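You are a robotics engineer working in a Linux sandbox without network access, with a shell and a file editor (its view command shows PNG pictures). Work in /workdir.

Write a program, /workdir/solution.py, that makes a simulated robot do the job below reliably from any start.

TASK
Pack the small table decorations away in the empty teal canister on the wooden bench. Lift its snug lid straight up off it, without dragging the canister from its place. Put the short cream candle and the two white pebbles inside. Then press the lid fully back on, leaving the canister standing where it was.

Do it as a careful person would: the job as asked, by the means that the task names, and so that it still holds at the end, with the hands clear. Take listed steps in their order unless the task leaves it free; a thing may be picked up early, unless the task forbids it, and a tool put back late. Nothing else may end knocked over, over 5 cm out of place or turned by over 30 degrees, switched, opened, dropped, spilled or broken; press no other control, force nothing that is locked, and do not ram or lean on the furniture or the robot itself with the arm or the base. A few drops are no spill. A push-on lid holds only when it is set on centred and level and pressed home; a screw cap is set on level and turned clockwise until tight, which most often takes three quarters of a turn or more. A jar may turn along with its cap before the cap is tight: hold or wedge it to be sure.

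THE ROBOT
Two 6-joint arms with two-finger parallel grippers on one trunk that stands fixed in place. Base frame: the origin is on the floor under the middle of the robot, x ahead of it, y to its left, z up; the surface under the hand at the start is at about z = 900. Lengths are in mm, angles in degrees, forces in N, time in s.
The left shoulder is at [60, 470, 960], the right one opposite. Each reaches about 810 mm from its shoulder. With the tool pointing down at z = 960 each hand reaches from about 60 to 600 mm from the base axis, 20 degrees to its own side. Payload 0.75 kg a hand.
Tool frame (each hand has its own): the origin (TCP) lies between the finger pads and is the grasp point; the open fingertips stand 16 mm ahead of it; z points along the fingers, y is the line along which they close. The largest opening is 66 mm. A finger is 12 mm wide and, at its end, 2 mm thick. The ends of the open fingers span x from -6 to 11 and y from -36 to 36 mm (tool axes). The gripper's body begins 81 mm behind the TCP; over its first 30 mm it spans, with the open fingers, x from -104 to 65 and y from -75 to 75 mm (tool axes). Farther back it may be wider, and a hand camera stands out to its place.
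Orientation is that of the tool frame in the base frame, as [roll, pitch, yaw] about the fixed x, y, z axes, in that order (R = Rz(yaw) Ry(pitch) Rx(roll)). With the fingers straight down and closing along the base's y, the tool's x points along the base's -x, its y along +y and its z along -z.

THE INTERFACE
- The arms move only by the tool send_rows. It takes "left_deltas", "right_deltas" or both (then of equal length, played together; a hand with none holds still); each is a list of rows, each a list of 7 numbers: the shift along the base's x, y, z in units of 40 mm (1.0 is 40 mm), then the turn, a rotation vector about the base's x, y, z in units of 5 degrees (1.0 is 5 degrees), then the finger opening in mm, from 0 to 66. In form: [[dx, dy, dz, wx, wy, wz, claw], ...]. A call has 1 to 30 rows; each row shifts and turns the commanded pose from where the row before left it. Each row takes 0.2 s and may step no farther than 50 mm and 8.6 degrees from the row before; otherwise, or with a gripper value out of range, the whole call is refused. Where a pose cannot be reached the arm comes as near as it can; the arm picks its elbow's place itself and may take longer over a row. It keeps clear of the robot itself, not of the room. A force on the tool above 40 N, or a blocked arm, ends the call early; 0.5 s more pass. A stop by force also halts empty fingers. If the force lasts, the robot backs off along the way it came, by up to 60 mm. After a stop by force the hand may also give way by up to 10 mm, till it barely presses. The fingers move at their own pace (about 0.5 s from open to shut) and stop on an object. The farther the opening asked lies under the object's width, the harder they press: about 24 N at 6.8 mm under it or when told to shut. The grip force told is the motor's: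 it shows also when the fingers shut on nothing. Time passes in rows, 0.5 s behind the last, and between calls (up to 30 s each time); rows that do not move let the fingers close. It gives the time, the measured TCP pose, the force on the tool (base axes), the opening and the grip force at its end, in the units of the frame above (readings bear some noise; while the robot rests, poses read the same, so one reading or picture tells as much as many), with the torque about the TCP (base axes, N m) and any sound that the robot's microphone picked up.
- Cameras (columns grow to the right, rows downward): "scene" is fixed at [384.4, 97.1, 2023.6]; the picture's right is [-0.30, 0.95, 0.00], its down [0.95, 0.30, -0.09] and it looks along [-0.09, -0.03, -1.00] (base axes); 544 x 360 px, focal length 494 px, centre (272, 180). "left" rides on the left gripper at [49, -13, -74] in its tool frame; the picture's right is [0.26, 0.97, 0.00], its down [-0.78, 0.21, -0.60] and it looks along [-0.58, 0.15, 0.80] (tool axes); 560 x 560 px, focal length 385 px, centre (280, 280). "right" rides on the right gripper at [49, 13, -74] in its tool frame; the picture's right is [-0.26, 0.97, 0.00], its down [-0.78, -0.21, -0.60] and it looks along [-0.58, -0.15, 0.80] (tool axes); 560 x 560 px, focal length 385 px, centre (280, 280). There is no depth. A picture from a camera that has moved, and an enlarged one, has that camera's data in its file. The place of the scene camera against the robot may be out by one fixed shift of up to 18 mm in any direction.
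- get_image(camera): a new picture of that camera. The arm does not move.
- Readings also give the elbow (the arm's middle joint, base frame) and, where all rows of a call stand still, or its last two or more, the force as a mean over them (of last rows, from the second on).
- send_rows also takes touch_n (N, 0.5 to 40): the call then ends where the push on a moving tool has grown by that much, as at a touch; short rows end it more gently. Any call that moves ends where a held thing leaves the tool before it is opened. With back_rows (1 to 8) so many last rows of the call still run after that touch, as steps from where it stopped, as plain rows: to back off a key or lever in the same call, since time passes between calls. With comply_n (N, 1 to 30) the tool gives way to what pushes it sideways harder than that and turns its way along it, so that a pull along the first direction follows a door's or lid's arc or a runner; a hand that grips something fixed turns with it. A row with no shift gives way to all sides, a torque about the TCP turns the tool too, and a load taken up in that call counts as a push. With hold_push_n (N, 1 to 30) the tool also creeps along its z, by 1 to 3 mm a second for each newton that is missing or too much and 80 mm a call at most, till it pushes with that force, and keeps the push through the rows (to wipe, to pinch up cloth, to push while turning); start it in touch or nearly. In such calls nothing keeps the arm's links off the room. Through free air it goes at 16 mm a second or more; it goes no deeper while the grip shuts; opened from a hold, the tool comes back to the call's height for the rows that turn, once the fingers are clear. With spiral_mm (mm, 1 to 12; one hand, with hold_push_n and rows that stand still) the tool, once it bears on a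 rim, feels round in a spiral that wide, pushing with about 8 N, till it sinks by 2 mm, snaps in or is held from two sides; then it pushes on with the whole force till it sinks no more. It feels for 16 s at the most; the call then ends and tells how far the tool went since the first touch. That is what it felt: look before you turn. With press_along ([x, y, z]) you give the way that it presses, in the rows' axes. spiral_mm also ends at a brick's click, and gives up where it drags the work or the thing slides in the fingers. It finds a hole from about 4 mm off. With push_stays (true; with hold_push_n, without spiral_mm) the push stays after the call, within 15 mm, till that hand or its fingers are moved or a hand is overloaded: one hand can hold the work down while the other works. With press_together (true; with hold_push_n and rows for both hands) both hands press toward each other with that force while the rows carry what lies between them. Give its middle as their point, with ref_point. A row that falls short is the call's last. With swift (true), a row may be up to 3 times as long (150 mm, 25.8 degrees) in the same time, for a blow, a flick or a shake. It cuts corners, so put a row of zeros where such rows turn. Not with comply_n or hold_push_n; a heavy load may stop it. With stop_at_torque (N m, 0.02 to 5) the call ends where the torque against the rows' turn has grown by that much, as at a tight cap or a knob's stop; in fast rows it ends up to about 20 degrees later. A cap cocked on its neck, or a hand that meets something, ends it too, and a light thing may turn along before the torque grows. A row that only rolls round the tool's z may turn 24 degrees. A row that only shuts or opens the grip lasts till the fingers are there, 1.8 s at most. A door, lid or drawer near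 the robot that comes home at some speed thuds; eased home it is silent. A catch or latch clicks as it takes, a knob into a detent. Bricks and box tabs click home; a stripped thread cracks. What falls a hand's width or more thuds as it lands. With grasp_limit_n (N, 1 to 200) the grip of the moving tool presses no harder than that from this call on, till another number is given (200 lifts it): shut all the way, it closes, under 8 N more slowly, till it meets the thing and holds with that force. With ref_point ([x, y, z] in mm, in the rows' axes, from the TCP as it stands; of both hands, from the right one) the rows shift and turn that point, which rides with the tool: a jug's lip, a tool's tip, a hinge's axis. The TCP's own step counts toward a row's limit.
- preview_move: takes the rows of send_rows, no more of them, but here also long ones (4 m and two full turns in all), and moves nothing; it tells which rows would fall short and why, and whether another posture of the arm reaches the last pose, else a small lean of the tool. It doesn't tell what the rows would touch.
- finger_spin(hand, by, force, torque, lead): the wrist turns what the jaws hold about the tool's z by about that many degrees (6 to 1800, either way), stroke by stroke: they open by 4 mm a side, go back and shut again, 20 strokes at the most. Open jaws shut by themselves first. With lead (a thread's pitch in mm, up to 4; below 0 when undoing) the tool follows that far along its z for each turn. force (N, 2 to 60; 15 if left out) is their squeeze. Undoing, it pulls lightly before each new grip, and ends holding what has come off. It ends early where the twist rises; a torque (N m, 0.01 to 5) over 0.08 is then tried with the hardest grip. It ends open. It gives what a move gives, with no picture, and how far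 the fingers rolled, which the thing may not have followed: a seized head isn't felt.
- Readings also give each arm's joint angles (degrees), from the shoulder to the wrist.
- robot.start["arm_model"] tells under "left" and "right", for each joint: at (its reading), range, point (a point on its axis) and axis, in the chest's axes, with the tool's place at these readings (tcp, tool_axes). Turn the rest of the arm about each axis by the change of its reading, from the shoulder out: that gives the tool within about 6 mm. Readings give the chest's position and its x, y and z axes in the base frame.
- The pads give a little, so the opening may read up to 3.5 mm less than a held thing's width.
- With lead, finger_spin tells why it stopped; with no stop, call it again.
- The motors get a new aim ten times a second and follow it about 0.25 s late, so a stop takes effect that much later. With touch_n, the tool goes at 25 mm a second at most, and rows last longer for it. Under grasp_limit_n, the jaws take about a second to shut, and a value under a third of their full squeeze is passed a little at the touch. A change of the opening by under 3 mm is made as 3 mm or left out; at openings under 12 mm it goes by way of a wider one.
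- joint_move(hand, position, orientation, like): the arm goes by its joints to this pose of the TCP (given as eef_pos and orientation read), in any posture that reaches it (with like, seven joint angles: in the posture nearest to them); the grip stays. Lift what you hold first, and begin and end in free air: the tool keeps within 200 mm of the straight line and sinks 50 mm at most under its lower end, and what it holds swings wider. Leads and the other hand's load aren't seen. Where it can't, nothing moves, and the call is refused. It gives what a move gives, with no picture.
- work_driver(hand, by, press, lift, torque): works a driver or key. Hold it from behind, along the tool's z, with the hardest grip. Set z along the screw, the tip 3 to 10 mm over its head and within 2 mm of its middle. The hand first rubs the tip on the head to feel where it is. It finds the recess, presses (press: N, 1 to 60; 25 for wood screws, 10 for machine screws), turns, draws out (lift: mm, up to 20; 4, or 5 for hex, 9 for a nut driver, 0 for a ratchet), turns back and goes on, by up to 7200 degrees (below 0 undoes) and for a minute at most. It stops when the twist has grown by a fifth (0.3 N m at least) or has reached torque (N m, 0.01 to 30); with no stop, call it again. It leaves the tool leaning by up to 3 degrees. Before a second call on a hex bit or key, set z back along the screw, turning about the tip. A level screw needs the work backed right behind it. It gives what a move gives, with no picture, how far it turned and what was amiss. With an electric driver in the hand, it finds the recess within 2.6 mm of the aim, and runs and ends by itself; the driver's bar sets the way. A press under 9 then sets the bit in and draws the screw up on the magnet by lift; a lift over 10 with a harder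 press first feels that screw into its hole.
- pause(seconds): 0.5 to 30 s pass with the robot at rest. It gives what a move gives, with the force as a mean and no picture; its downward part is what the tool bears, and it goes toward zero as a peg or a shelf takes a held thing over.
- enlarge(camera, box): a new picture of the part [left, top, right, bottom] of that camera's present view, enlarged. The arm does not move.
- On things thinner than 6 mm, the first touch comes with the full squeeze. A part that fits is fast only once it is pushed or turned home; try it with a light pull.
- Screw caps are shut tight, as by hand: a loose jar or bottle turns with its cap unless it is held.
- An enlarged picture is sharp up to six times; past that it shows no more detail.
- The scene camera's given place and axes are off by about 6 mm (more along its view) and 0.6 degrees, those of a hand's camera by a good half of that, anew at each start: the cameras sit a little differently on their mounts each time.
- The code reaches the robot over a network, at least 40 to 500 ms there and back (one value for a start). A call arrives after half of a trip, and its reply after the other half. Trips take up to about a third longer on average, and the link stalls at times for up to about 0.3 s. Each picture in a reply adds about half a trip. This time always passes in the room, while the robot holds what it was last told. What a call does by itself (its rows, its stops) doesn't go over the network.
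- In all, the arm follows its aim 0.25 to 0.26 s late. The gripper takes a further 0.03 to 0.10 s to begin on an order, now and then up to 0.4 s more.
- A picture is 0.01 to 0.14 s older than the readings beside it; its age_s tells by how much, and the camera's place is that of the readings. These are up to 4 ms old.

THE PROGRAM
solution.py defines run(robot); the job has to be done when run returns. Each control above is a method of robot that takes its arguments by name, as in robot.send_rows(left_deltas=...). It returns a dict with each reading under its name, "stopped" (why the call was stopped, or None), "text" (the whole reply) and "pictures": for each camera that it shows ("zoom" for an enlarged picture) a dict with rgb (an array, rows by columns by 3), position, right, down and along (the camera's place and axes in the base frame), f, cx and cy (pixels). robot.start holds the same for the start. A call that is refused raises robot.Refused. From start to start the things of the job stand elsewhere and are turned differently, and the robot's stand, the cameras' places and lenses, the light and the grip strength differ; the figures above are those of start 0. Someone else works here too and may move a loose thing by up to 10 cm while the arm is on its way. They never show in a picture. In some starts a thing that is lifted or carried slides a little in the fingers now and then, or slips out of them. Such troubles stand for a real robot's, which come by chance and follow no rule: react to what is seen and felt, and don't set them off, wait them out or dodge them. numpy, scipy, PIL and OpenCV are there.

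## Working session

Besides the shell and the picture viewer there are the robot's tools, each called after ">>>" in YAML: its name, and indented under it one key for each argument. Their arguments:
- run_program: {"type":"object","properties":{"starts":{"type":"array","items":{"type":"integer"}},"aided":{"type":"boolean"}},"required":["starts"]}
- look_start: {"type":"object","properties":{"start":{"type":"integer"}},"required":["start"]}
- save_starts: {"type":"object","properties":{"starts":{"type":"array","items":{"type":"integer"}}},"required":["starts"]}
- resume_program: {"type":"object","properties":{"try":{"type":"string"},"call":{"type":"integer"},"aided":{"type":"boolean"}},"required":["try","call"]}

Start 0 reads:
time: 0.0
left_eef_pos: [300.5, 470.3, 1157.6]
left_orientation: [-180.0, -0.5, 180.0]
left_force: [-0.4, -0.1, -0.3]
left_torque: [0.0, -0.03, -0.01]
left_grip_width: 66.0
left_finger_force: 0.0
left_joint angles: [-0.1, -19.2, 0.0, 90.9, 0.0, 108.9, -0.1]
left_elbow: [16.8, 469.8, 1263.1]
right_eef_pos: [300.3, -470.2, 1158.2]
right_orientation: [179.9, -0.3, -179.9]
right_force: [-0.1, -1.2, -1.0]
right_torque: [0.0, -0.07, 0.01]
right_grip_width: 66.0
right_finger_force: 0.0
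right_joint angles: [-0.1, -19.3, 0.0, 90.8, 0.1, 108.9, -0.1]
right_elbow: [17.1, -470.0, 1262.9]
chest position: [0.1, -0.0, 960.0]
chest axes: [[1.0, 0.0, 0.0], [0.0, 1.0, 0.0], [0.0, 0.0, 1.0]]
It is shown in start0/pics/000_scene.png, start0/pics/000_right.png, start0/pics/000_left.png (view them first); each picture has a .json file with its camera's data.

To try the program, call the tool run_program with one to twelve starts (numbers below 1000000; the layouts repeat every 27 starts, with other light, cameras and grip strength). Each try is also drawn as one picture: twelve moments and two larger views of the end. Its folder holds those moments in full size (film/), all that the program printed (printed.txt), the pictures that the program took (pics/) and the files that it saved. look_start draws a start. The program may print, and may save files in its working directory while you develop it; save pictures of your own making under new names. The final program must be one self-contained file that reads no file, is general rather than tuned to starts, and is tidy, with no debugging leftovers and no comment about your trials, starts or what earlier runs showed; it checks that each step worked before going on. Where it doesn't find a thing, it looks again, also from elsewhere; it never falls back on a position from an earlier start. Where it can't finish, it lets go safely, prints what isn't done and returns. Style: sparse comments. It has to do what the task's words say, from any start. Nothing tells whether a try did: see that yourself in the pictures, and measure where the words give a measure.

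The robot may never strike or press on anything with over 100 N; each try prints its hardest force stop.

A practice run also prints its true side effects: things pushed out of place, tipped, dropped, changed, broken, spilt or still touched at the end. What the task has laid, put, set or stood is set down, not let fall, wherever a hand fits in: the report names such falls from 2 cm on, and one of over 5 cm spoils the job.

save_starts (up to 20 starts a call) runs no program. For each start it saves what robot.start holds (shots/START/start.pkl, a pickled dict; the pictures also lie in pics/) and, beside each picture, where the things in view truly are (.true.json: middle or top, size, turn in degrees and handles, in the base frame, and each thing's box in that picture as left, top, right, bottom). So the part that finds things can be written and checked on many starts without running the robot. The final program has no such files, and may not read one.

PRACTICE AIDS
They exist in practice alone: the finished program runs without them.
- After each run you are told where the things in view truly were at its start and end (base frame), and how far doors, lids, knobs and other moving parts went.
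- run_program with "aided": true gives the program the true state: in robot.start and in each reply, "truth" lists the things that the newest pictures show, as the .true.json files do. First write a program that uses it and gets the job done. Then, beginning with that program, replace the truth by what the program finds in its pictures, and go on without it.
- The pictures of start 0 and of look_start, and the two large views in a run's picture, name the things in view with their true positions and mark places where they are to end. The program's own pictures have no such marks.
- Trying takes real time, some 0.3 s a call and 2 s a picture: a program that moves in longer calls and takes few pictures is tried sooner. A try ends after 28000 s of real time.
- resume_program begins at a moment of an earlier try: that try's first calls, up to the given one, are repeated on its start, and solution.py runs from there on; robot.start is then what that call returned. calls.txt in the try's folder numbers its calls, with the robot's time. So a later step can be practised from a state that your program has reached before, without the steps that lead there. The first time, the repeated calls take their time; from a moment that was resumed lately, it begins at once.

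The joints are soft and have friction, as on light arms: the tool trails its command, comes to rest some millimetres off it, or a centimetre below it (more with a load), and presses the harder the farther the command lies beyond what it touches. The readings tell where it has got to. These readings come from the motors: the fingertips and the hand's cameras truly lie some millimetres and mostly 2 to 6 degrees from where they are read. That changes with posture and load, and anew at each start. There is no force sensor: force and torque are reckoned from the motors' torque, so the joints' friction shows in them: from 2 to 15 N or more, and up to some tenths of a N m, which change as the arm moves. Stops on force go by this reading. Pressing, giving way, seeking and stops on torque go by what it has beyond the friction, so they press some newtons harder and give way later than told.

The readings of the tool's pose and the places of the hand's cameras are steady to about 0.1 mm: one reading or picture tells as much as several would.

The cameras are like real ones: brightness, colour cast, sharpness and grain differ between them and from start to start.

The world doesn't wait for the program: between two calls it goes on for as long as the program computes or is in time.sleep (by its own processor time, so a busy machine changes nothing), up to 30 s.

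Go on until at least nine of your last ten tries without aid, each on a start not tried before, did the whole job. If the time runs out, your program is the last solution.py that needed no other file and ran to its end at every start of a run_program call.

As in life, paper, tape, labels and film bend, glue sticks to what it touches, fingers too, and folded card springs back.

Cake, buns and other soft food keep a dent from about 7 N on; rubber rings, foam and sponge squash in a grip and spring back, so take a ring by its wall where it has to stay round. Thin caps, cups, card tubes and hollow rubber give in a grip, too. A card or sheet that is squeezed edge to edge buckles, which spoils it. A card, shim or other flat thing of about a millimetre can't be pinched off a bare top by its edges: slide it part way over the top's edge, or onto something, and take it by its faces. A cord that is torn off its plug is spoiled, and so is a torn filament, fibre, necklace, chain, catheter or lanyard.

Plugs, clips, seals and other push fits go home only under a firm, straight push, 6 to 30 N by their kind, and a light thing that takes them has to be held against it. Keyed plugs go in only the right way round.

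```bash
cd /workdir; ls -laR . | head -50; for f in start0/pics/*.json; do echo $f; cat $f; echo; done; nproc; python3 -V
```

```text
.:
total 16
drwxr-xr-x  4 agent agent 4096 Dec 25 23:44 .
drwxr-xr-x 22 root  root  4096 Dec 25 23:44 ..
drwxr-xr-x  2 agent agent 4096 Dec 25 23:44 pics
drwxr-xr-x  3 agent agent 4096 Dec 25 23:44 start0

./pics:
total 8
drwxr-xr-x 2 agent agent 4096 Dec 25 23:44 .
drwxr-xr-x 4 agent agent 4096 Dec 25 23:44 ..

./start0:
total 12
drwxr-xr-x 3 agent agent 4096 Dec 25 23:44 .
drwxr-xr-x 4 agent agent 4096 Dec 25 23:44 ..
drwxr-xr-x 2 agent agent 4096 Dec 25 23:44 pics

./start0/pics:
total 1104
drwxr-xr-x 2 agent agent   4096 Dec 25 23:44 .
drwxr-xr-x 3 agent agent   4096 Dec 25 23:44 ..
-rw-r--r-- 1 agent agent    194 Jan  1  1970 000_left.json
-rw-r--r-- 1 agent agent 410040 Jan  1  1970 000_left.png
-rw-r--r-- 1 agent agent    195 Jan  1  1970 000_right.json
-rw-r--r-- 1 agent agent 396387 Jan  1  1970 000_right.png
-rw-r--r-- 1 agent agent    194 Jan  1  1970 000_scene.json
-rw-r--r-- 1 agent agent 296261 Jan  1  1970 000_scene.png
start0/pics/000_left.json
{"position": [252.1, 457.1, 1231.8], "right": [-0.2562, 0.9666, 0.0033], "down": [0.781, 0.205, 0.5899], "along": [0.5695, 0.1537, -0.8075], "f": 385.0, "cx": 280.0, "cy": 280.0, "age_s": 0.039}
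start0/pics/000_right.json
{"position": [253.0, -457.4, 1231.8], "right": [0.2547, 0.967, 0.0003], "down": [0.78, -0.2057, 0.5911], "along": [0.5715, -0.1503, -0.8067], "f": 385.0, "cx": 280.0, "cy": 280.0, "age_s": 0.016}
start0/pics/000_scene.json
{"position": [384.4, 97.1, 2023.6], "right": [-0.2971, 0.9548, 0.0], "down": [0.9509, 0.2959, -0.0909], "along": [-0.0868, -0.027, -0.9959], "f": 494.5, "cx": 272.0, "cy": 180.0, "age_s": 0.015}
2
Python 3.13.15
```

View /workdir/start0/pics/000_scene.png

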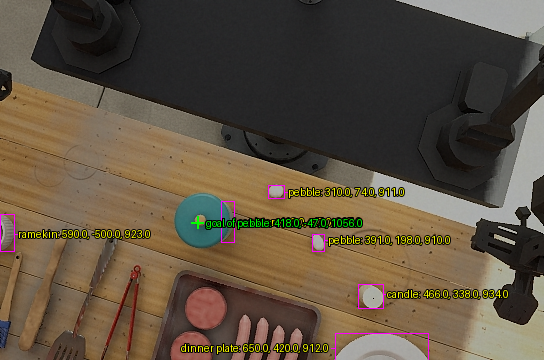

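View /workdir/start0/pics/000_right.png

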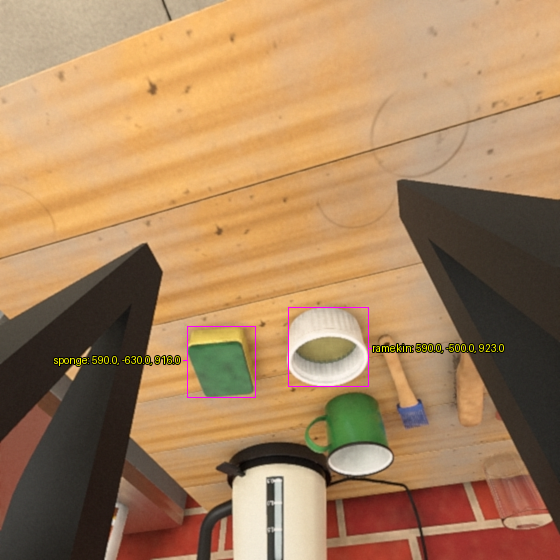

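View /workdir/start0/pics/000_left.png

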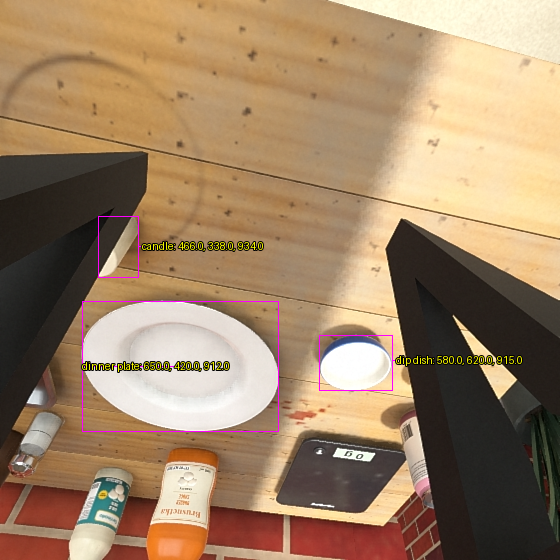

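>>> save_starts:
  starts: [0,1,2,3,4,5,6,7,8,9,10,11,12,13,14,15,16,17,18,19]

```text
shots/0: start.pkl, pics/000_scene.true.json, pics/000_right.true.json, pics/000_left.true.json
shots/1: start.pkl, pics/000_scene.true.json, pics/000_right.true.json, pics/000_left.true.json
shots/2: start.pkl, pics/000_scene.true.json, pics/000_right.true.json, pics/000_left.true.json
shots/3: start.pkl, pics/000_scene.true.json, pics/000_right.true.json, pics/000_left.true.json
shots/4: start.pkl, pics/000_scene.true.json, pics/000_right.true.json, pics/000_left.true.json
shots/5: start.pkl, pics/000_scene.true.json, pics/000_right.true.json, pics/000_left.true.json
shots/6: start.pkl, pics/000_scene.true.json, pics/000_right.true.json, pics/000_left.true.json
shots/7: start.pkl, pics/000_scene.true.json, pics/000_right.true.json, pics/000_left.true.json
shots/8: start.pkl, pics/000_scene.true.json, pics/000_right.true.json, pics/000_left.true.json
shots/9: start.pkl, pics/000_scene.true.json, pics/000_right.true.json, pics/000_left.true.json
shots/10: start.pkl, pics/000_scene.true.json, pics/000_right.true.json, pics/000_left.true.json
shots/11: start.pkl, pics/000_scene.true.json, pics/000_right.true.json, pics/000_left.true.json
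shots/12: start.pkl, pics/000_scene.true.json, pics/000_right.true.json, pics/000_left.true.json
shots/13: start.pkl, pics/000_scene.true.json, pics/000_right.true.json, pics/000_left.true.json
shots/14: start.pkl, pics/000_scene.true.json, pics/000_right.true.json, pics/000_left.true.json
shots/15: start.pkl, pics/000_scene.true.json, pics/000_right.true.json, pics/000_left.true.json
shots/16: start.pkl, pics/000_scene.true.json, pics/000_right.true.json, pics/000_left.true.json
shots/17: start.pkl, pics/000_scene.true.json, pics/000_right.true.json, pics/000_left.true.json
shots/18: start.pkl, pics/000_scene.true.json, pics/000_right.true.json, pics/000_left.true.json
shots/19: start.pkl, pics/000_scene.true.json, pics/000_right.true.json, pics/000_left.true.json
```

>>> look_start:
  start: 1

```text
time: 0.0
left_eef_pos: [300.4, 469.8, 1157.9]
left_orientation: [-180.0, -0.4, 179.9]
left_force: [-0.1, -0.2, -0.8]
left_torque: [-0.01, 0.05, 0.0]
left_grip_width: 65.9
left_finger_force: 0.0
left_joint angles: [0.0, -19.3, 0.0, 90.8, 0.0, 108.9, -0.2]
left_elbow: [17.0, 470.0, 1262.8]
right_eef_pos: [300.2, -470.1, 1158.2]
right_orientation: [180.0, -0.4, -179.9]
right_force: [0.4, 0.3, -1.5]
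right_torque: [-0.02, -0.03, -0.02]
right_grip_width: 65.9
right_finger_force: 0.1
right_joint angles: [0.0, -19.2, 0.0, 90.8, 0.0, 108.9, -0.2]
right_elbow: [16.9, -470.1, 1262.9]
chest position: [-0.0, -0.1, 959.9]
chest axes: [[1.0, 0.0, 0.0], [0.0, 1.0, 0.0], [0.0, 0.0, 1.0]]
pictures: runs/002_start1/pics/000_scene.png, runs/002_start1/pics/000_right.png, runs/002_start1/pics/000_left.png
```

```bash
cd /workdir; cat shots/0/pics/000_scene.true.json; echo; cat shots/1/pics/000_scene.true.json; echo; python3 -c "
import pickle
s=pickle.load(open('shots/0/start.pkl','rb'))
for k,v in s.items():
    if k=='pictures':
        for c,p in v.items(): print(c,{a:(b if a!='rgb' else b.shape) for a,b in p.items()})
    else: print(k,repr(v))
"; ls shots/0/pics
```

```text
{"time_s": 0.0, "things": [{"name": "canister", "centre": [418.0, -47.0, 967.0], "size": [106.0, 106.0, 135.0], "yaw": 51.0, "tilt": 0, "foot_top_z": [900.0, 1035.0], "box": [221, 201, 234, 242]}, {"name": "candle", "centre": [466.0, 338.0, 934.0], "size": [44.0, 44.0, 68.0], "yaw": -105.0, "tilt": 0, "foot_top_z": [900.0, 968.0], "box": [358, 284, 383, 308]}, {"name": "pebble", "centre": [391.0, 198.0, 910.0], "size": [40.0, 25.0, 20.0], "yaw": 38.0, "tilt": 0, "foot_top_z": [900.0, 920.0], "box": [312, 234, 324, 251]}, {"name": "pebble", "centre": [310.0, 74.0, 911.0], "size": [37.0, 30.0, 22.0], "yaw": 123.0, "tilt": 0, "foot_top_z": [900.0, 922.0], "box": [268, 185, 284, 198]}, {"name": "ramekin", "centre": [590.0, -500.0, 923.0], "size": [90.0, 88.0, 46.0], "yaw": -90.0, "tilt": 0, "foot_top_z": [900.0, 946.0], "box": [0, 214, 14, 251]}, {"name": "dip dish", "centre": [580.0, 620.0, 915.0], "size": [85.0, 83.0, 30.0], "yaw": -90.0, "tilt": 0, "foot_top_z": [900.0, 930.0]}, {"name": "sponge", "centre":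 [590.0, -630.0, 916.0], "corners": [[639.0, -608.0, 903.0], [551.0, -593.0, 903.0], [541.0, -652.0, 917.0], [629.0, -667.0, 929.0]], "top_z": 932.0}, {"name": "dinner plate", "centre": [650.0, 420.0, 912.0], "size": [240.0, 236.0, 25.0], "yaw": -90.0, "tilt": 0, "foot_top_z": [900.0, 925.0], "box": [335, 333, 428, 360]}]}
{"time_s": 0.0, "things": [{"name": "canister", "centre": [460.0, -49.0, 967.0], "size": [106.0, 106.0, 135.0], "yaw": -162.0, "tilt": 0, "foot_top_z": [900.0, 1035.0], "box": [281, 180, 307, 205]}, {"name": "candle", "centre": [567.0, 165.0, 934.0], "size": [44.0, 44.0, 68.0], "yaw": 51.0, "tilt": 0, "foot_top_z": [900.0, 968.0], "box": [234, 81, 255, 106]}, {"name": "pebble", "centre": [546.0, 86.0, 910.0], "size": [40.0, 25.0, 20.0], "yaw": 38.0, "tilt": 0, "foot_top_z": [900.0, 920.0], "box": [265, 112, 277, 129]}, {"name": "pebble", "centre": [488.0, 114.0, 911.0], "size": [37.0, 30.0, 22.0], "yaw": -174.0, "tilt": 0, "foot_top_z": [900.0, 922.0], "box": [241, 129, 255, 144]}]}
stopped None
text 'time: 0.0\nleft_eef_pos: [300.5, 470.3, 1157.6]\nleft_orientation: [-180.0, -0.5, 180.0]\nleft_force: [-0.4, -0.1, -0.3]\nleft_torque: [0.0, -0.03, -0.01]\nleft_grip_width: 66.0\nleft_finger_force: 0.0\nleft_joint angles: [-0.1, -19.2, 0.0, 90.9, 0.0, 108.9, -0.1]\nleft_elbow: [16.8, 469.8, 1263.1]\nright_eef_pos: [300.3, -470.2, 1158.2]\nright_orientation: [179.9, -0.3, -179.9]\nright_force: [-0.1, -1.2, -1.0]\nright_torque: [0.0, -0.07, 0.01]\nright_grip_width: 66.0\nright_finger_force: 0.0\nright_joint angles: [-0.1, -19.3, 0.0, 90.8, 0.1, 108.9, -0.1]\nright_elbow: [17.1, -470.0, 1262.9]\nchest position: [0.1, -0.0, 960.0]\nchest axes: [[1.0, 0.0, 0.0], [0.0, 1.0, 0.0], [0.0, 0.0, 1.0]]'
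time 0.0
left_eef_pos [300.5, 470.3, 1157.6]
left_orientation [-180.0, -0.5, 180.0]
left_force [-0.4, -0.1, -0.3]
left_torque [0.0, -0.03, -0.01]
left_grip_width 66.0
left_finger_force 0.0
left_joint angles [-0.1, -19.2, 0.0, 90.9, 0.0, 108.9, -0.1]
left_elbow [16.8, 469.8, 1263.1]
right_eef_pos [300.3, -470.2, 1158.2]
right_orientation [179.9, -0.3, -179.9]
right_force [-0.1, -1.2, -1.0]
right_torque [0.0, -0.07, 0.01]
right_grip_width 66.0
right_finger_force 0.0
right_joint angles [-0.1, -19.3, 0.0, 90.8, 0.1, 108.9, -0.1]
right_elbow [17.1, -470.0, 1262.9]
chest position [0.1, -0.0, 960.0]
chest axes [[1.0, 0.0, 0.0], [0.0, 1.0, 0.0], [0.0, 0.0, 1.0]]
scene {'position': array([ 384.4,   97.1, 2023.6]), 'right': array([-0.2971,  0.9548,  0.    ]), 'down': array([ 0.9509,  0.2959, -0.0909]), 'along': array([-0.0868, -0.027 , -0.9959]), 'f': 494.5, 'cx': 272.0, 'cy': 180.0, 'age_s': 0.015, 'rgb': (360, 544, 3)}
right {'position': array([ 253. , -457.4, 1231.8]), 'right': array([2.547e-01, 9.670e-01, 3.000e-04]), 'down': array([ 0.78  , -0.2057,  0.5911]), 'along': array([ 0.5715, -0.1503, -0.8067]), 'f': 385.0, 'cx': 280.0, 'cy': 280.0, 'age_s': 0.016, 'rgb': (560, 560, 3)}
left {'position': array([ 252.1,  457.1, 1231.8]), 'right': array([-0.2562,  0.9666,  0.0033]), 'down': array([0.781 , 0.205 , 0.5899]), 'along': array([ 0.5695,  0.1537, -0.8075]), 'f': 385.0, 'cx': 280.0, 'cy': 280.0, 'age_s': 0.039, 'rgb': (560, 560, 3)}
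arm_model {'left': {'at': [-0.07, -19.24, 0.0, 90.89, 0.01, 108.86, -0.12], 'range': [[-175.0, 175.0], [-104.0, 70.0], [0.0, 0.0], [2.0, 178.0], [-175.0, 175.0], [-105.0, 126.0], [-175.0, 175.0]], 'point': [[60.0, 470.0, -48.0], [60.0, 470.0, 0.0], [60.0, 470.0, 0.0], [17.4, 469.9, 302.9], [207.2, 470.2, 365.8], [302.1, 470.3, 397.3], [301.2, 470.3, 292.6]], 'axis': [[0.0, 0.0, -1.0], [-0.0013, 1.0, 0.0], [0.0, 0.0, 0.0], [-0.0013, 1.0, 0.0], [-0.9492, -0.0012, -0.3148], [-0.0013, 1.0, -0.0001], [0.009, 0.0001, 1.0]], 'slides': [False, False, False, False, False, False, False], 'tcp': [300.4, 470.3, 197.6], 'tool_axes': [[-1.0, 0.0001, 0.0082], [0.0001, 1.0, -0.0001], [-0.0082, -0.0001, -1.0]]}, 'right': {'at': [-0.06, -19.29, 0.0, 90.78, 0.05, 108.89, -0.14], 'range': [[-175.0, 175.0], [-104.0, 70.0], [0.0, 0.0], [2.0, 178.0], [-175.0, 175.0], [-105.0, 126.0], [-175.0, 175.0]], 'point': [[60.0, -470.0, -48.1], [60.0, -470.0, 0.0], [60.0, -470.0, 0.0], [17.1, -470.0, 302.8], [206.8, -470.2, 366.3], [301.6, -470.3, 398.0], [300.9, -470.2, 293.3]], 'axis': [[0.0, 0.0, 1.0], [0.0011, 1.0, 0.0], [0.0, 0.0, 0.0], [0.0011, 1.0, 0.0], [0.9483, -0.001, 0.3174], [0.0008, 1.0, 0.0009], [-0.0067, 0.0009, -1.0]], 'slides': [False, False, False, False, False, False, False], 'tcp': [300.4, -470.1, 198.3], 'tool_axes': [[-1.0, -0.0009, 0.0059], [-0.0009, 1.0, 0.0009], [-0.0059, 0.0009, -1.0]]}}
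000_left.json
000_left.png
000_left.true.json
000_right.json
000_right.png
000_right.true.json
000_scene.json
000_scene.png
000_scene.true.json
```

View /workdir/runs/002_start1/pics/000_scene.png

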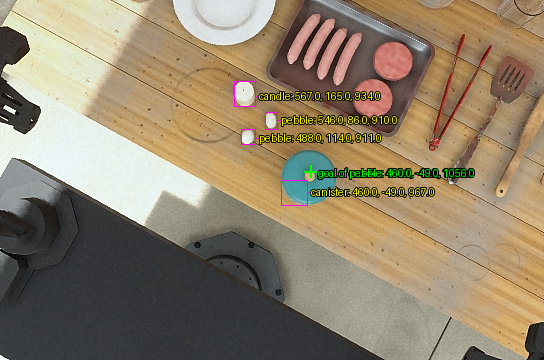

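```bash
cd /workdir; mkdir -p dev; cat > dev/mont.py <<'E'
import pickle,json,numpy as np
from PIL import Image,ImageDraw
import sys
ids=list(map(int,sys.argv[2:]))
W=Image.new('RGB',(544*3,360*((len(ids)+2)//3)))
for k,i in enumerate(ids):
    s=pickle.load(open(f'shots/{i}/start.pkl','rb'))
    im=Image.fromarray(s['pictures']['scene']['rgb']); ImageDraw.Draw(im).text((5,5),str(i),fill='red')
    W.paste(im,(544*(k%3),360*(k//3)))
W.save(sys.argv[1])
E
python3 dev/mont.py dev/m1.png 0 1 2 3 4 5 6 7 8;python3 dev/mont.py dev/m2.png 9 10 11 12 13 14 15 16 17
python3 -c "
import pickle,json
for i in range(20):
    s=pickle.load(open(f'shots/{i}/start.pkl','rb'))
    t=json.load(open(f'shots/{i}/pics/000_scene.true.json'))
    p=s['pictures']['scene']
    print(i,p['position'],p['along'],p['f'],p['rgb'].shape,s['left_eef_pos'],s['right_eef_pos'])
    print('   ',[(x['name'],x['centre'],x.get('size') if x['name']=='canister' else x.get('yaw')) for x in t['things'] if x['name'] in('canister','candle','pebble')], [x['name'] for x in t['things']][4:])
"
```

```text
0 [ 384.4   97.1 2023.6] [-0.0868 -0.027  -0.9959] 494.5 (360, 544, 3) [300.5, 470.3, 1157.6] [300.3, -470.2, 1158.2]
    [('canister', [418.0, -47.0, 967.0], [106.0, 106.0, 135.0]), ('candle', [466.0, 338.0, 934.0], -105.0), ('pebble', [391.0, 198.0, 910.0], 38.0), ('pebble', [310.0, 74.0, 911.0], 123.0)] ['ramekin', 'dip dish', 'sponge', 'dinner plate']
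1 [ 341.7  -21.4 2043. ] [ 0.0612  0.033  -0.9976] 494.5 (360, 544, 3) [300.4, 469.8, 1157.9] [300.2, -470.1, 1158.2]
    [('canister', [460.0, -49.0, 967.0], [106.0, 106.0, 135.0]), ('candle', [567.0, 165.0, 934.0], 51.0), ('pebble', [546.0, 86.0, 910.0], 38.0), ('pebble', [488.0, 114.0, 911.0], -174.0)] []
2 [  62.3  187.8 1990.6] [ 0.2745 -0.1126 -0.955 ] 450.0 (360, 544, 3) [300.1, 469.9, 1158.2] [300.5, -470.1, 1157.9]
    [('canister', [402.0, -160.0, 967.0], [106.0, 106.0, 135.0]), ('candle', [450.0, 230.0, 934.0], 174.0), ('pebble', [492.0, 68.0, 910.0], 159.0), ('pebble', [282.0, 169.0, 911.0], 126.0)] ['lid', 'ramekin', 'dip dish', 'fifth drink can ring pull', 'drink can', 'sponge', 'dinner plate']
3 [  14.7 -138.1 1969.5] [ 0.3875  0.0587 -0.92  ] 494.5 (360, 544, 3) [300.3, 469.5, 1158.1] [300.3, -470.1, 1158.4]
    [('canister', [415.0, -9.0, 967.0], [106.0, 106.0, 135.0]), ('candle', [388.0, 309.0, 934.0], 169.0), ('pebble', [411.0, 238.0, 910.0], -39.0), ('pebble', [420.0, 115.0, 911.0], -40.0)] ['ramekin', 'sponge', 'dip dish', 'dinner plate']
4 [ 602.4  -30.8 1987.6] [-0.344   0.0283 -0.9386] 421.6 (360, 544, 3) [299.9, 470.4, 1157.9] [300.4, -470.0, 1158.2]
    [('canister', [359.0, -47.0, 967.0], [106.0, 106.0, 135.0]), ('candle', [494.0, 245.0, 934.0], 8.0), ('pebble', [498.0, 129.0, 910.0], -61.0), ('pebble', [419.0, 267.0, 911.0], -174.0)] ['ramekin', 'dip dish', 'lid', 'sponge']
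5 [ 187.   -58.6 2024.1] [ 0.1112  0.0355 -0.9932] 494.5 (360, 544, 3) [300.4, 470.5, 1158.4] [300.3, -470.3, 1158.0]
    [('canister', [422.0, -128.0, 967.0], [106.0, 106.0, 135.0]), ('candle', [416.0, 28.0, 934.0], 55.0), ('pebble', [487.0, 71.0, 910.0], -77.0), ('pebble', [322.0, 98.0, 911.0], 160.0)] ['lid', 'dip dish', 'ramekin', 'fifth drink can ring pull', 'drink can', 'sponge', 'dinner plate']
6 [ 136.1  -92.6 2029. ] [ 0.1627  0.2478 -0.9551] 494.5 (360, 544, 3) [300.5, 469.8, 1158.3] [300.5, -470.3, 1157.9]
    [('canister', [362.0, -14.0, 967.0], [106.0, 106.0, 135.0]), ('candle', [433.0, 89.0, 934.0], -21.0), ('pebble', [350.0, 101.0, 910.0], -129.0), ('pebble', [271.0, 121.0, 911.0], 65.0)] ['ramekin', 'dip dish', 'sponge', 'fifth drink can ring pull', 'dinner plate', 'drink can']
7 [-5.0000e-01 -8.7400e+01  1.9617e+03] [ 0.3805  0.0266 -0.9244] 464.4 (360, 544, 3) [300.3, 470.4, 1158.1] [300.4, -469.5, 1158.5]
    [('canister', [396.0, -60.0, 967.0], [106.0, 106.0, 135.0]), ('candle', [473.0, 378.0, 934.0], -32.0), ('pebble', [512.0, 313.0, 910.0], -133.0), ('pebble', [453.0, 155.0, 911.0], 66.0)] ['ramekin', 'sponge', 'lid']
8 [ 612.6  -99.4 1986.2] [-0.3326  0.0844 -0.9393] 436.7 (360, 544, 3) [300.5, 470.1, 1157.9] [300.5, -470.3, 1158.7]
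    [('canister', [399.0, -59.0, 967.0], [106.0, 106.0, 135.0]), ('candle', [435.0, 152.0, 934.0], -84.0), ('pebble', [501.0, 88.0, 910.0], 25.0), ('pebble', [420.0, 301.0, 911.0], -71.0)] ['lid']
9 [ 418.7 -225.2 2020.1] [-0.026   0.2349 -0.9717] 494.5 (360, 544, 3) [300.7, 470.4, 1158.0] [300.5, -470.1, 1158.5]
    [('candle', [586.0, 216.0, 934.0], -89.0), ('pebble', [457.0, 81.0, 910.0], 156.0), ('pebble', [538.0, 61.0, 911.0], -82.0)] []
10 [ 212.5 -113.6 2026.5] [ 0.0708  0.2024 -0.9767] 450.1 (360, 544, 3) [270.9, 229.2, 1223.2] [300.7, -470.2, 1158.6]
    [('canister', [338.0, -68.0, 967.0], [106.0, 106.0, 135.0]), ('candle', [479.0, 272.0, 934.0], 61.0), ('pebble', [411.0, 244.0, 910.0], 20.0), ('pebble', [385.0, 332.0, 911.0], 72.0)] ['lid', 'ramekin', 'sponge']
11 [ -49.2 -113.7 1962.7] [ 0.3995  0.04   -0.9159] 494.5 (360, 544, 3) [300.1, 470.1, 1157.8] [300.3, -470.1, 1158.5]
    [('canister', [417.0, -125.0, 967.0], [106.0, 106.0, 135.0]), ('candle', [413.0, 311.0, 934.0], -47.0), ('pebble', [403.0, 44.0, 910.0], -160.0), ('pebble', [320.0, 53.0, 911.0], 146.0)] ['lid', 'ramekin', 'dip dish', 'sponge']
12 [-186.1  -20.9 2301.3] [ 0.3311  0.0133 -0.9435] 494.5 (360, 544, 3) [300.9, 469.7, 1158.4] [299.9, -470.1, 1158.4]
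    [('canister', [299.0, -142.0, 967.0], [106.0, 106.0, 135.0]), ('candle', [378.0, 123.0, 934.0], -109.0), ('pebble', [470.0, 69.0, 910.0], -119.0), ('pebble', [356.0, 192.0, 911.0], -176.0)] ['lid', 'fifth drink can ring pull', 'dip dish', 'drink can', 'ramekin']
13 [  90.   -53.1 1993.1] [ 0.263  -0.0798 -0.9615] 494.5 (360, 544, 3) [300.1, 470.3, 1158.0] [300.7, -469.9, 1158.2]
    [('canister', [430.0, -81.0, 967.0], [106.0, 106.0, 135.0]), ('candle', [499.0, 173.0, 934.0], -98.0), ('pebble', [534.0, 88.0, 910.0], -162.0), ('pebble', [430.0, 122.0, 911.0], -34.0)] ['ramekin', 'lid', 'dip dish', 'sponge']
14 [ 124.3  153.3 2009.7] [ 0.1582 -0.1942 -0.9681] 494.5 (360, 544, 3) [300.4, 470.4, 1158.0] [300.5, -469.6, 1158.5]
    [('canister', [325.0, -114.0, 967.0], [106.0, 106.0, 135.0]), ('candle', [450.0, 152.0, 934.0], 105.0), ('pebble', [381.0, 108.0, 910.0], -117.0), ('pebble', [318.0, 94.0, 911.0], -1.0)] ['fifth drink can ring pull', 'dip dish', 'lid', 'drink can', 'ramekin']
15 [  15.3   38.7 1995.3] [ 0.2957 -0.0338 -0.9547] 424.0 (360, 544, 3) [300.3, 470.0, 1158.0] [300.7, -469.7, 1158.0]
    [('canister', [338.0, -116.0, 967.0], [106.0, 106.0, 135.0]), ('candle', [417.0, 99.0, 934.0], -123.0), ('pebble', [351.0, 71.0, 910.0], 40.0), ('pebble', [435.0, 214.0, 911.0], -167.0)] ['lid', 'ramekin', 'dip dish', 'fifth drink can ring pull', 'drink can', 'sponge', 'dinner plate']
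16 [ 216.9  297.4 1980. ] [ 0.0454 -0.3325 -0.942 ] 494.5 (360, 544, 3) [300.6, 469.8, 1158.1] [300.4, -470.1, 1158.3]
    [('canister', [335.0, -55.0, 967.0], [106.0, 106.0, 135.0]), ('candle', [432.0, 146.0, 934.0], 174.0), ('pebble', [488.0, 20.0, 910.0], -127.0), ('pebble', [358.0, 83.0, 911.0], -1.0)] ['fifth drink can ring pull', 'dip dish', 'drink can', 'ramekin', 'lid']
17 [  78.   133.6 1997.2] [ 0.153   0.0311 -0.9877] 494.5 (360, 544, 3) [300.5, 470.6, 1158.6] [300.1, -470.4, 1159.0]
    [('canister', [320.0, -31.0, 967.0], [106.0, 106.0, 135.0]), ('candle', [362.0, 286.0, 934.0], -149.0), ('pebble', [492.0, -22.0, 910.0], 63.0), ('pebble', [327.0, 215.0, 911.0], -71.0)] ['ramekin', 'dip dish', 'sponge', 'dinner plate']
18 [ 417.6   26.9 2028.4] [-0.1465 -0.0281 -0.9888] 494.5 (360, 544, 3) [300.9, 470.1, 1158.3] [300.8, -469.4, 1157.9]
    [('canister', [394.0, -168.0, 967.0], [106.0, 106.0, 135.0]), ('candle', [465.0, 250.0, 934.0], 117.0), ('pebble', [392.0, 12.0, 910.0], 151.0), ('pebble', [404.0, 143.0, 911.0], -106.0)] ['lid', 'dip dish', 'ramekin', 'fifth drink can ring pull']
19 [ 203.4  200.7 1970. ] [ 0.0921 -0.3558 -0.93  ] 494.5 (360, 544, 3) [299.9, 469.5, 1158.2] [279.0, -219.2, 1222.5]
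    [('canister', [391.0, -173.0, 967.0], [106.0, 106.0, 135.0]), ('candle', [419.0, -8.0, 934.0], 56.0), ('pebble', [403.0, 57.0, 910.0], 6.0), ('pebble', [342.0, -53.0, 911.0], 37.0)] ['lid', 'fifth drink can ring pull', 'dip dish', 'drink can']
```

View /workdir/dev/m1.png

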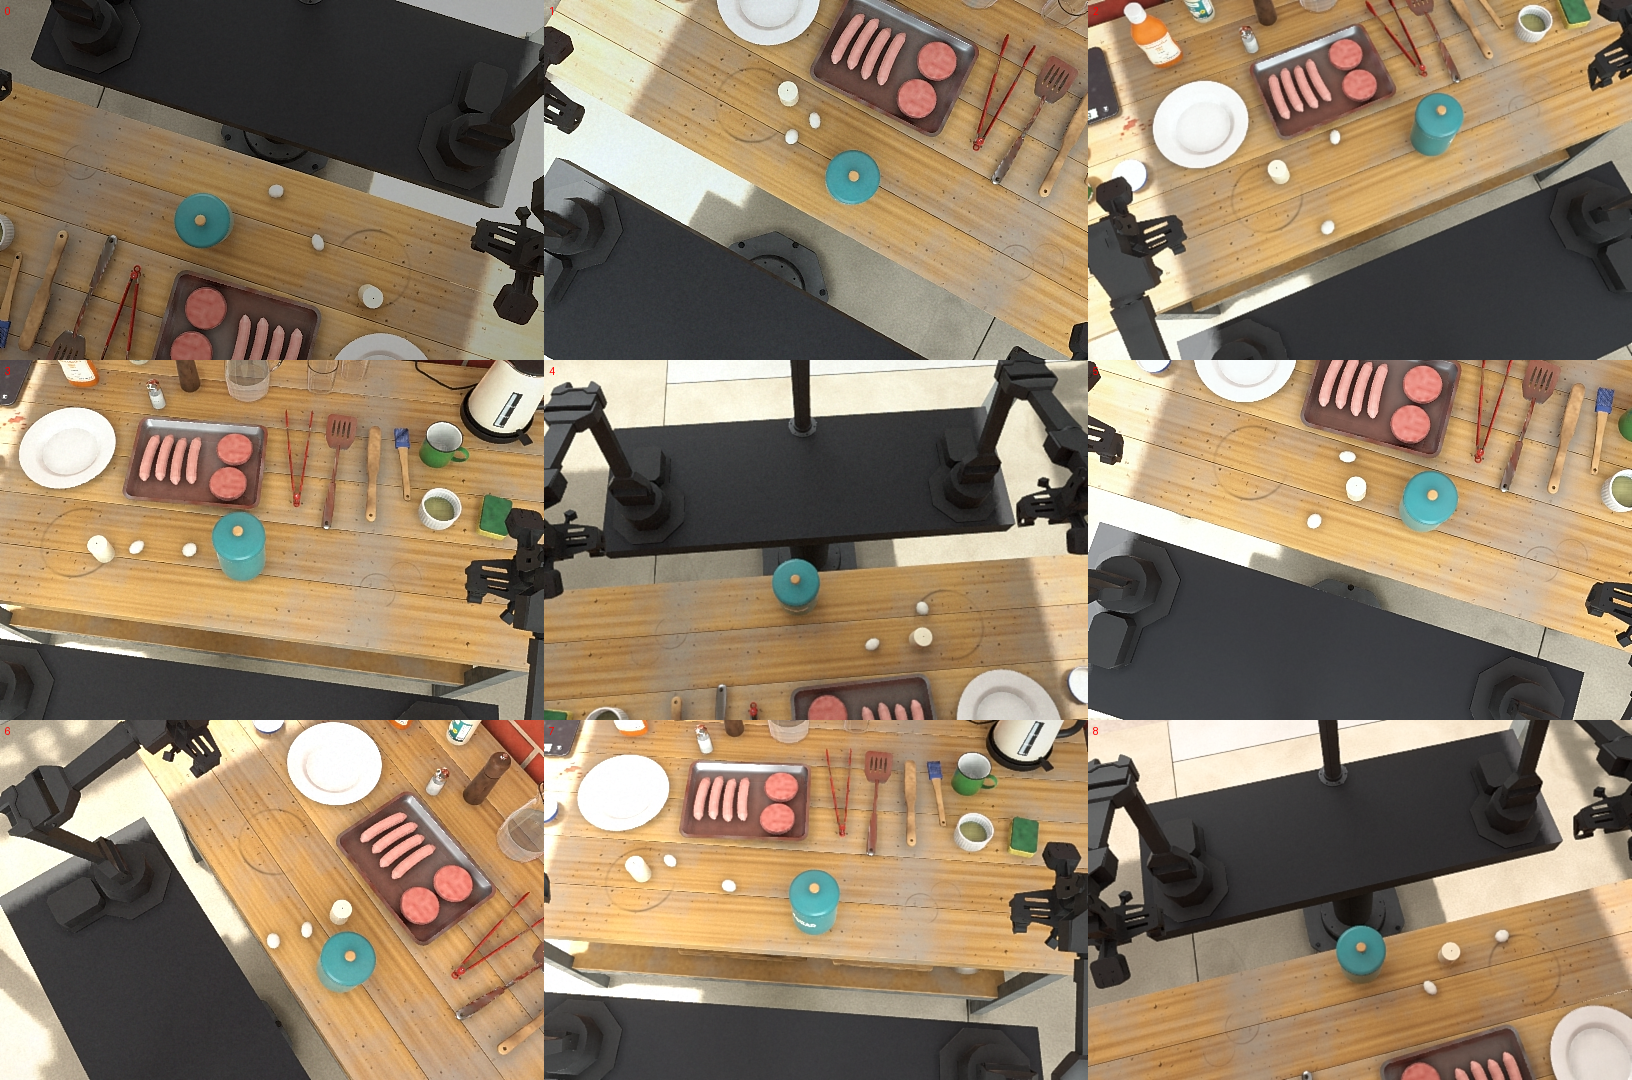

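View /workdir/dev/m2.png

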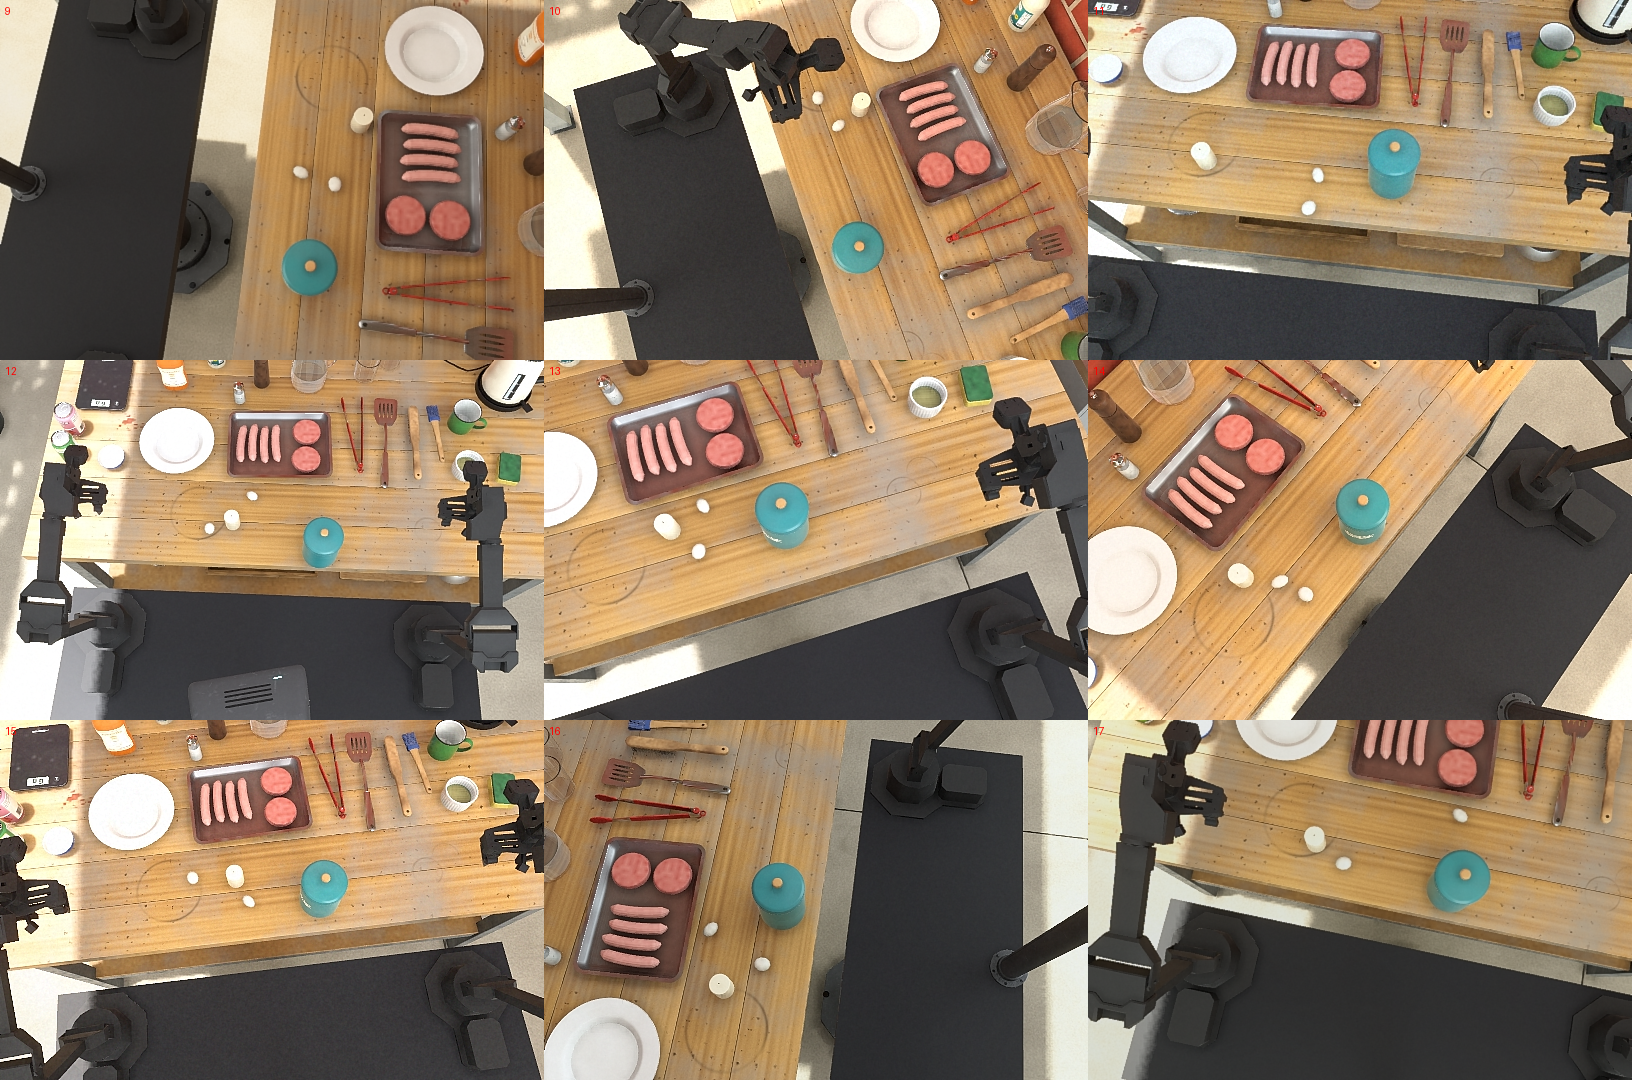

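```bash
cd /workdir; for i in 2 7 9 ; do cat shots/$i/pics/000_scene.true.json; echo; done; cat shots/10/pics/000_left.true.json; echo; cat shots/19/pics/000_right.true.json; python3 -c "
import pickle
for i in (10,19):
    s=pickle.load(open(f'shots/{i}/start.pkl','rb')); print(s['text'])
"
cat > solution.py <<'E'
import numpy as np
def run(robot):
    t=[x for x in robot.start['truth']]
    print(t)
    p=robot.start['pictures']['scene']
    c=np.array([x for x in t if x['name']=='canister'][0]['centre'])
    d=c-p['position']
    u=p['cx']+p['f']*(d@p['right'])/(d@p['along']); v=p['cy']+p['f']*(d@p['down'])/(d@p['along'])
    r=robot.enlarge(camera='scene',box=[int(u-50),int(v-50),int(u+50),int(v+50)])
    print({k:(v if k!='rgb' else v.shape) for k,v in r['pictures']['zoom'].items()})
    print(r.keys()); print(r['text'])
    print([m for m in dir(robot)])
E
```

```text
{"time_s": 0.0, "things": [{"name": "canister", "centre": [402.0, -160.0, 967.0], "size": [106.0, 106.0, 135.0], "yaw": -42.0, "tilt": 0, "foot_top_z": [900.0, 1035.0], "box": [322, 117, 368, 156]}, {"name": "candle", "centre": [450.0, 230.0, 934.0], "size": [44.0, 44.0, 68.0], "yaw": 174.0, "tilt": 0, "foot_top_z": [900.0, 968.0], "box": [180, 160, 202, 184]}, {"name": "pebble", "centre": [492.0, 68.0, 910.0], "size": [40.0, 25.0, 20.0], "yaw": 159.0, "tilt": 0, "foot_top_z": [900.0, 920.0], "box": [242, 130, 252, 144]}, {"name": "pebble", "centre": [282.0, 169.0, 911.0], "size": [37.0, 30.0, 22.0], "yaw": 126.0, "tilt": 0, "foot_top_z": [900.0, 922.0], "box": [233, 220, 246, 234]}, {"name": "lid", "centre": [402.0, -160.0, 1043.0], "size": [112.0, 112.0, 44.0], "yaw": -42.0, "tilt": 0, "foot_top_z": [1021.0, 1065.0], "handles": [[402.0, -160.0, 1060.0]], "box": [327, 93, 376, 140]}, {"name": "ramekin",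 "centre": [590.0, -550.0, 923.0], "size": [90.0, 88.0, 46.0], "yaw": -90.0, "tilt": 0, "foot_top_z": [900.0, 946.0], "box": [426, 5, 464, 42]}, {"name": "dip dish", "centre": [580.0, 570.0, 915.0], "size": [85.0, 83.0, 30.0], "yaw": -90.0, "tilt": 0, "foot_top_z": [900.0, 930.0], "box": [24, 159, 60, 192]}, {"name": "fifth drink can ring pull", "centre": [595.0, 702.0, 1014.0], "handles": [[606.0, 706.0, 1014.0]], "moves": "turns", "axis": [0.34, -0.94, 0.0], "pivot": [590.0, 700.0, 1013.0], "now": -0.0, "shut_open": [0.0, 100.0]}, {"name": "drink can", "centre": [590.0, 700.0, 958.0], "size": [66.0, 66.0, 115.0], "yaw": -70.0, "tilt": 0, "foot_top_z": [900.0, 1015.0], "box": [0, 183, 5, 202]}, {"name": "sponge", "centre": [590.0, -680.0, 916.0], "corners": [[639.0, -658.0, 903.0], [551.0, -643.0, 903.0], [541.0, -702.0, 917.0], [629.0, -717.0, 929.0]], "top_z": 932.0, "box": [467, 0, 503, 30]}, {"name": "dinner plate", "centre": [650.0, 370.0, 912.0], "size": [240.0, 236.0, 25.0], "yaw": -90.0, "tilt": 0, "foot_top_z": [900.0, 925.0], "box": [65, 81, 160, 168]}]}
{"time_s": 0.0, "things": [{"name": "canister", "centre": [396.0, -60.0, 967.0], "size": [106.0, 106.0, 135.0], "yaw": -116.0, "tilt": 0, "foot_top_z": [900.0, 1035.0], "box": [247, 185, 293, 215]}, {"name": "candle", "centre": [473.0, 378.0, 934.0], "size": [44.0, 44.0, 68.0], "yaw": -32.0, "tilt": 0, "foot_top_z": [900.0, 968.0], "box": [81, 136, 107, 162]}, {"name": "pebble", "centre": [512.0, 313.0, 910.0], "size": [40.0, 25.0, 20.0], "yaw": -133.0, "tilt": 0, "foot_top_z": [900.0, 920.0], "box": [120, 134, 133, 147]}, {"name": "pebble", "centre": [453.0, 155.0, 911.0], "size": [37.0, 30.0, 22.0], "yaw": 66.0, "tilt": 0, "foot_top_z": [900.0, 922.0], "box": [178, 160, 192, 172]}, {"name": "ramekin", "centre":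 [640.0, -450.0, 923.0], "size": [90.0, 88.0, 46.0], "yaw": -90.0, "tilt": 0, "foot_top_z": [900.0, 946.0], "box": [410, 93, 450, 131]}, {"name": "sponge", "centre": [640.0, -580.0, 916.0], "corners": [[689.0, -558.0, 903.0], [601.0, -543.0, 903.0], [591.0, -602.0, 917.0], [679.0, -617.0, 929.0]], "top_z": 932.0, "box": [463, 97, 495, 138]}, {"name": "lid", "centre": [396.0, -60.0, 1043.0], "size": [112.0, 112.0, 44.0], "yaw": -116.0, "tilt": 0, "foot_top_z": [1021.0, 1065.0], "handles": [[396.0, -60.0, 1060.0]], "box": [245, 149, 296, 199]}]}
{"time_s": 0.0, "things": [{"name": "candle", "centre": [586.0, 216.0, 934.0], "size": [44.0, 44.0, 68.0], "yaw": -89.0, "tilt": 0, "foot_top_z": [900.0, 968.0], "box": [351, 107, 373, 133]}, {"name": "pebble", "centre": [457.0, 81.0, 910.0], "size": [40.0, 25.0, 20.0], "yaw": 156.0, "tilt": 0, "foot_top_z": [900.0, 920.0], "box": [293, 166, 309, 179]}, {"name": "pebble", "centre": [538.0, 61.0, 911.0], "size": [37.0, 30.0, 22.0], "yaw": -82.0, "tilt": 0, "foot_top_z": [900.0, 922.0], "box": [329, 177, 342, 192]}, {"name": "lid", "centre": [489.0, -142.0, 1043.0], "size": [112.0, 112.0, 44.0], "yaw": -71.0, "tilt": 0, "foot_top_z": [1021.0, 1065.0], "handles": [[489.0, -142.0, 1060.0]], "box": [282, 239, 338, 296]}]}
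{"time_s": 0.0, "things": [{"name": "canister", "centre": [338.0, -68.0, 967.0], "size": [106.0, 106.0, 135.0], "yaw": 112.0, "tilt": 0, "foot_top_z": [900.0, 1035.0]}, {"name": "candle", "centre": [479.0, 272.0, 934.0], "size": [44.0, 44.0, 68.0], "yaw": 61.0, "tilt": 0, "foot_top_z": [900.0, 968.0], "box": [249, 240, 289, 299]}, {"name": "pebble", "centre": [411.0, 244.0, 910.0], "size": [40.0, 25.0, 20.0], "yaw": 20.0, "tilt": 0, "foot_top_z": [900.0, 920.0], "box": [246, 188, 270, 221]}, {"name": "pebble", "centre": [385.0, 332.0, 911.0], "size": [37.0, 30.0, 22.0], "yaw": 72.0, "tilt": 0, "foot_top_z": [900.0, 922.0], "box": [326, 187, 358, 215]}, {"name": "lid", "centre": [338.0, -68.0, 1043.0], "size": [112.0, 112.0, 44.0], "yaw": 112.0, "tilt": 0, "foot_top_z": [1021.0, 1065.0], "handles": [[338.0, -68.0, 1060.0]]}, {"name": "ramekin", "centre": [590.0, -450.0, 923.0], "size": [90.0, 88.0, 46.0], "yaw": -90.0, "tilt": 0, "foot_top_z": [900.0, 946.0]}, {"name": "sponge", "centre": [590.0, -580.0, 916.0], "corners": [[639.0, -558.0, 903.0], [551.0, -543.0, 903.0], [541.0, -602.0, 917.0], [629.0, -617.0, 929.0]], "top_z": 932.0}]}
{"time_s": 0.0, "things": [{"name": "canister", "centre": [391.0, -173.0, 967.0], "size": [106.0, 106.0, 135.0], "yaw": 72.0, "tilt": 0, "foot_top_z": [900.0, 1035.0], "box": [314, 123, 433, 219]}, {"name": "candle", "centre": [419.0, -8.0, 934.0], "size": [44.0, 44.0, 68.0], "yaw": 56.0, "tilt": 0, "foot_top_z": [900.0, 968.0], "box": [512, 144, 560, 182]}, {"name": "pebble", "centre": [403.0, 57.0, 910.0], "size": [40.0, 25.0, 20.0], "yaw": 6.0, "tilt": 0, "foot_top_z": [900.0, 920.0]}, {"name": "pebble", "centre": [342.0, -53.0, 911.0], "size": [37.0, 30.0, 22.0], "yaw": 37.0, "tilt": 0, "foot_top_z": [900.0, 922.0], "box": [477, 77, 516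, 118]}, {"name": "lid", "centre": [391.0, -173.0, 1043.0], "size": [112.0, 112.0, 44.0], "yaw": 72.0, "tilt": 0, "foot_top_z": [1021.0, 1065.0], "handles": [[391.0, -173.0, 1060.0]], "box": [316, 160, 445, 299]}, {"name": "fifth drink can ring pull", "centre": [646.0, 602.0, 1014.0], "handles": [[657.0, 606.0, 1014.0]], "moves": "turns", "axis": [0.34, -0.94, 0.0], "pivot": [640.0, 600.0, 1013.0], "now": -0.0, "shut_open": [0.0, 100.0]}, {"name": "dip dish", "centre": [630.0, 470.0, 915.0], "size": [85.0, 83.0, 30.0], "yaw": -90.0, "tilt": 0, "foot_top_z": [900.0, 930.0]}, {"name": "drink can", "centre": [640.0, 600.0, 958.0], "size": [66.0, 66.0, 115.0], "yaw": -70.0, "tilt": 0, "foot_top_z": [900.0, 1015.0]}]}time: 0.0
left_eef_pos: [270.9, 229.2, 1223.2]
left_orientation: [179.6, -0.2, -180.0]
left_force: [-0.1, 0.4, -0.1]
left_torque: [0.01, 0.01, -0.03]
left_grip_width: 66.1
left_finger_force: 0.1
left_joint angles: [48.8, 2.3, 0.0, 54.3, -0.1, 123.9, 48.8]
left_elbow: [107.0, 416.2, 1257.0]
right_eef_pos: [300.7, -470.2, 1158.6]
right_orientation: [180.0, -0.3, -179.9]
right_force: [0.6, 0.4, -0.5]
right_torque: [-0.01, 0.0, -0.04]
right_grip_width: 66.1
right_finger_force: 0.2
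right_joint angles: [0.0, -19.2, 0.0, 90.7, 0.0, 108.9, -0.1]
right_elbow: [18.1, -469.9, 1263.1]
chest position: [0.1, 0.0, 960.0]
chest axes: [[1.0, 0.0, 0.0], [0.0, 1.0, 0.0], [0.0, 0.0, 1.0]]
time: 0.0
left_eef_pos: [299.9, 469.5, 1158.2]
left_orientation: [179.9, -0.3, -179.9]
left_force: [0.1, -0.6, 0.6]
left_torque: [0.05, -0.06, 0.03]
left_grip_width: 65.9
left_finger_force: 0.0
left_joint angles: [0.1, -19.4, 0.0, 91.0, -0.1, 108.8, 0.1]
left_elbow: [15.9, 470.0, 1263.0]
right_eef_pos: [279.0, -219.2, 1222.5]
right_orientation: [-179.6, -0.3, 180.0]
right_force: [-0.6, 1.0, 0.7]
right_torque: [-0.06, 0.05, 0.0]
right_grip_width: 65.9
right_finger_force: 0.0
right_joint angles: [48.9, 5.3, 0.0, 50.5, 0.0, 124.8, 48.9]
right_elbow: [116.9, -404.8, 1252.9]
chest position: [0.0, 0.0, 960.0]
chest axes: [[1.0, -0.0002, 0.0], [0.0002, 1.0, 0.0], [0.0, 0.0, 1.0]]
```

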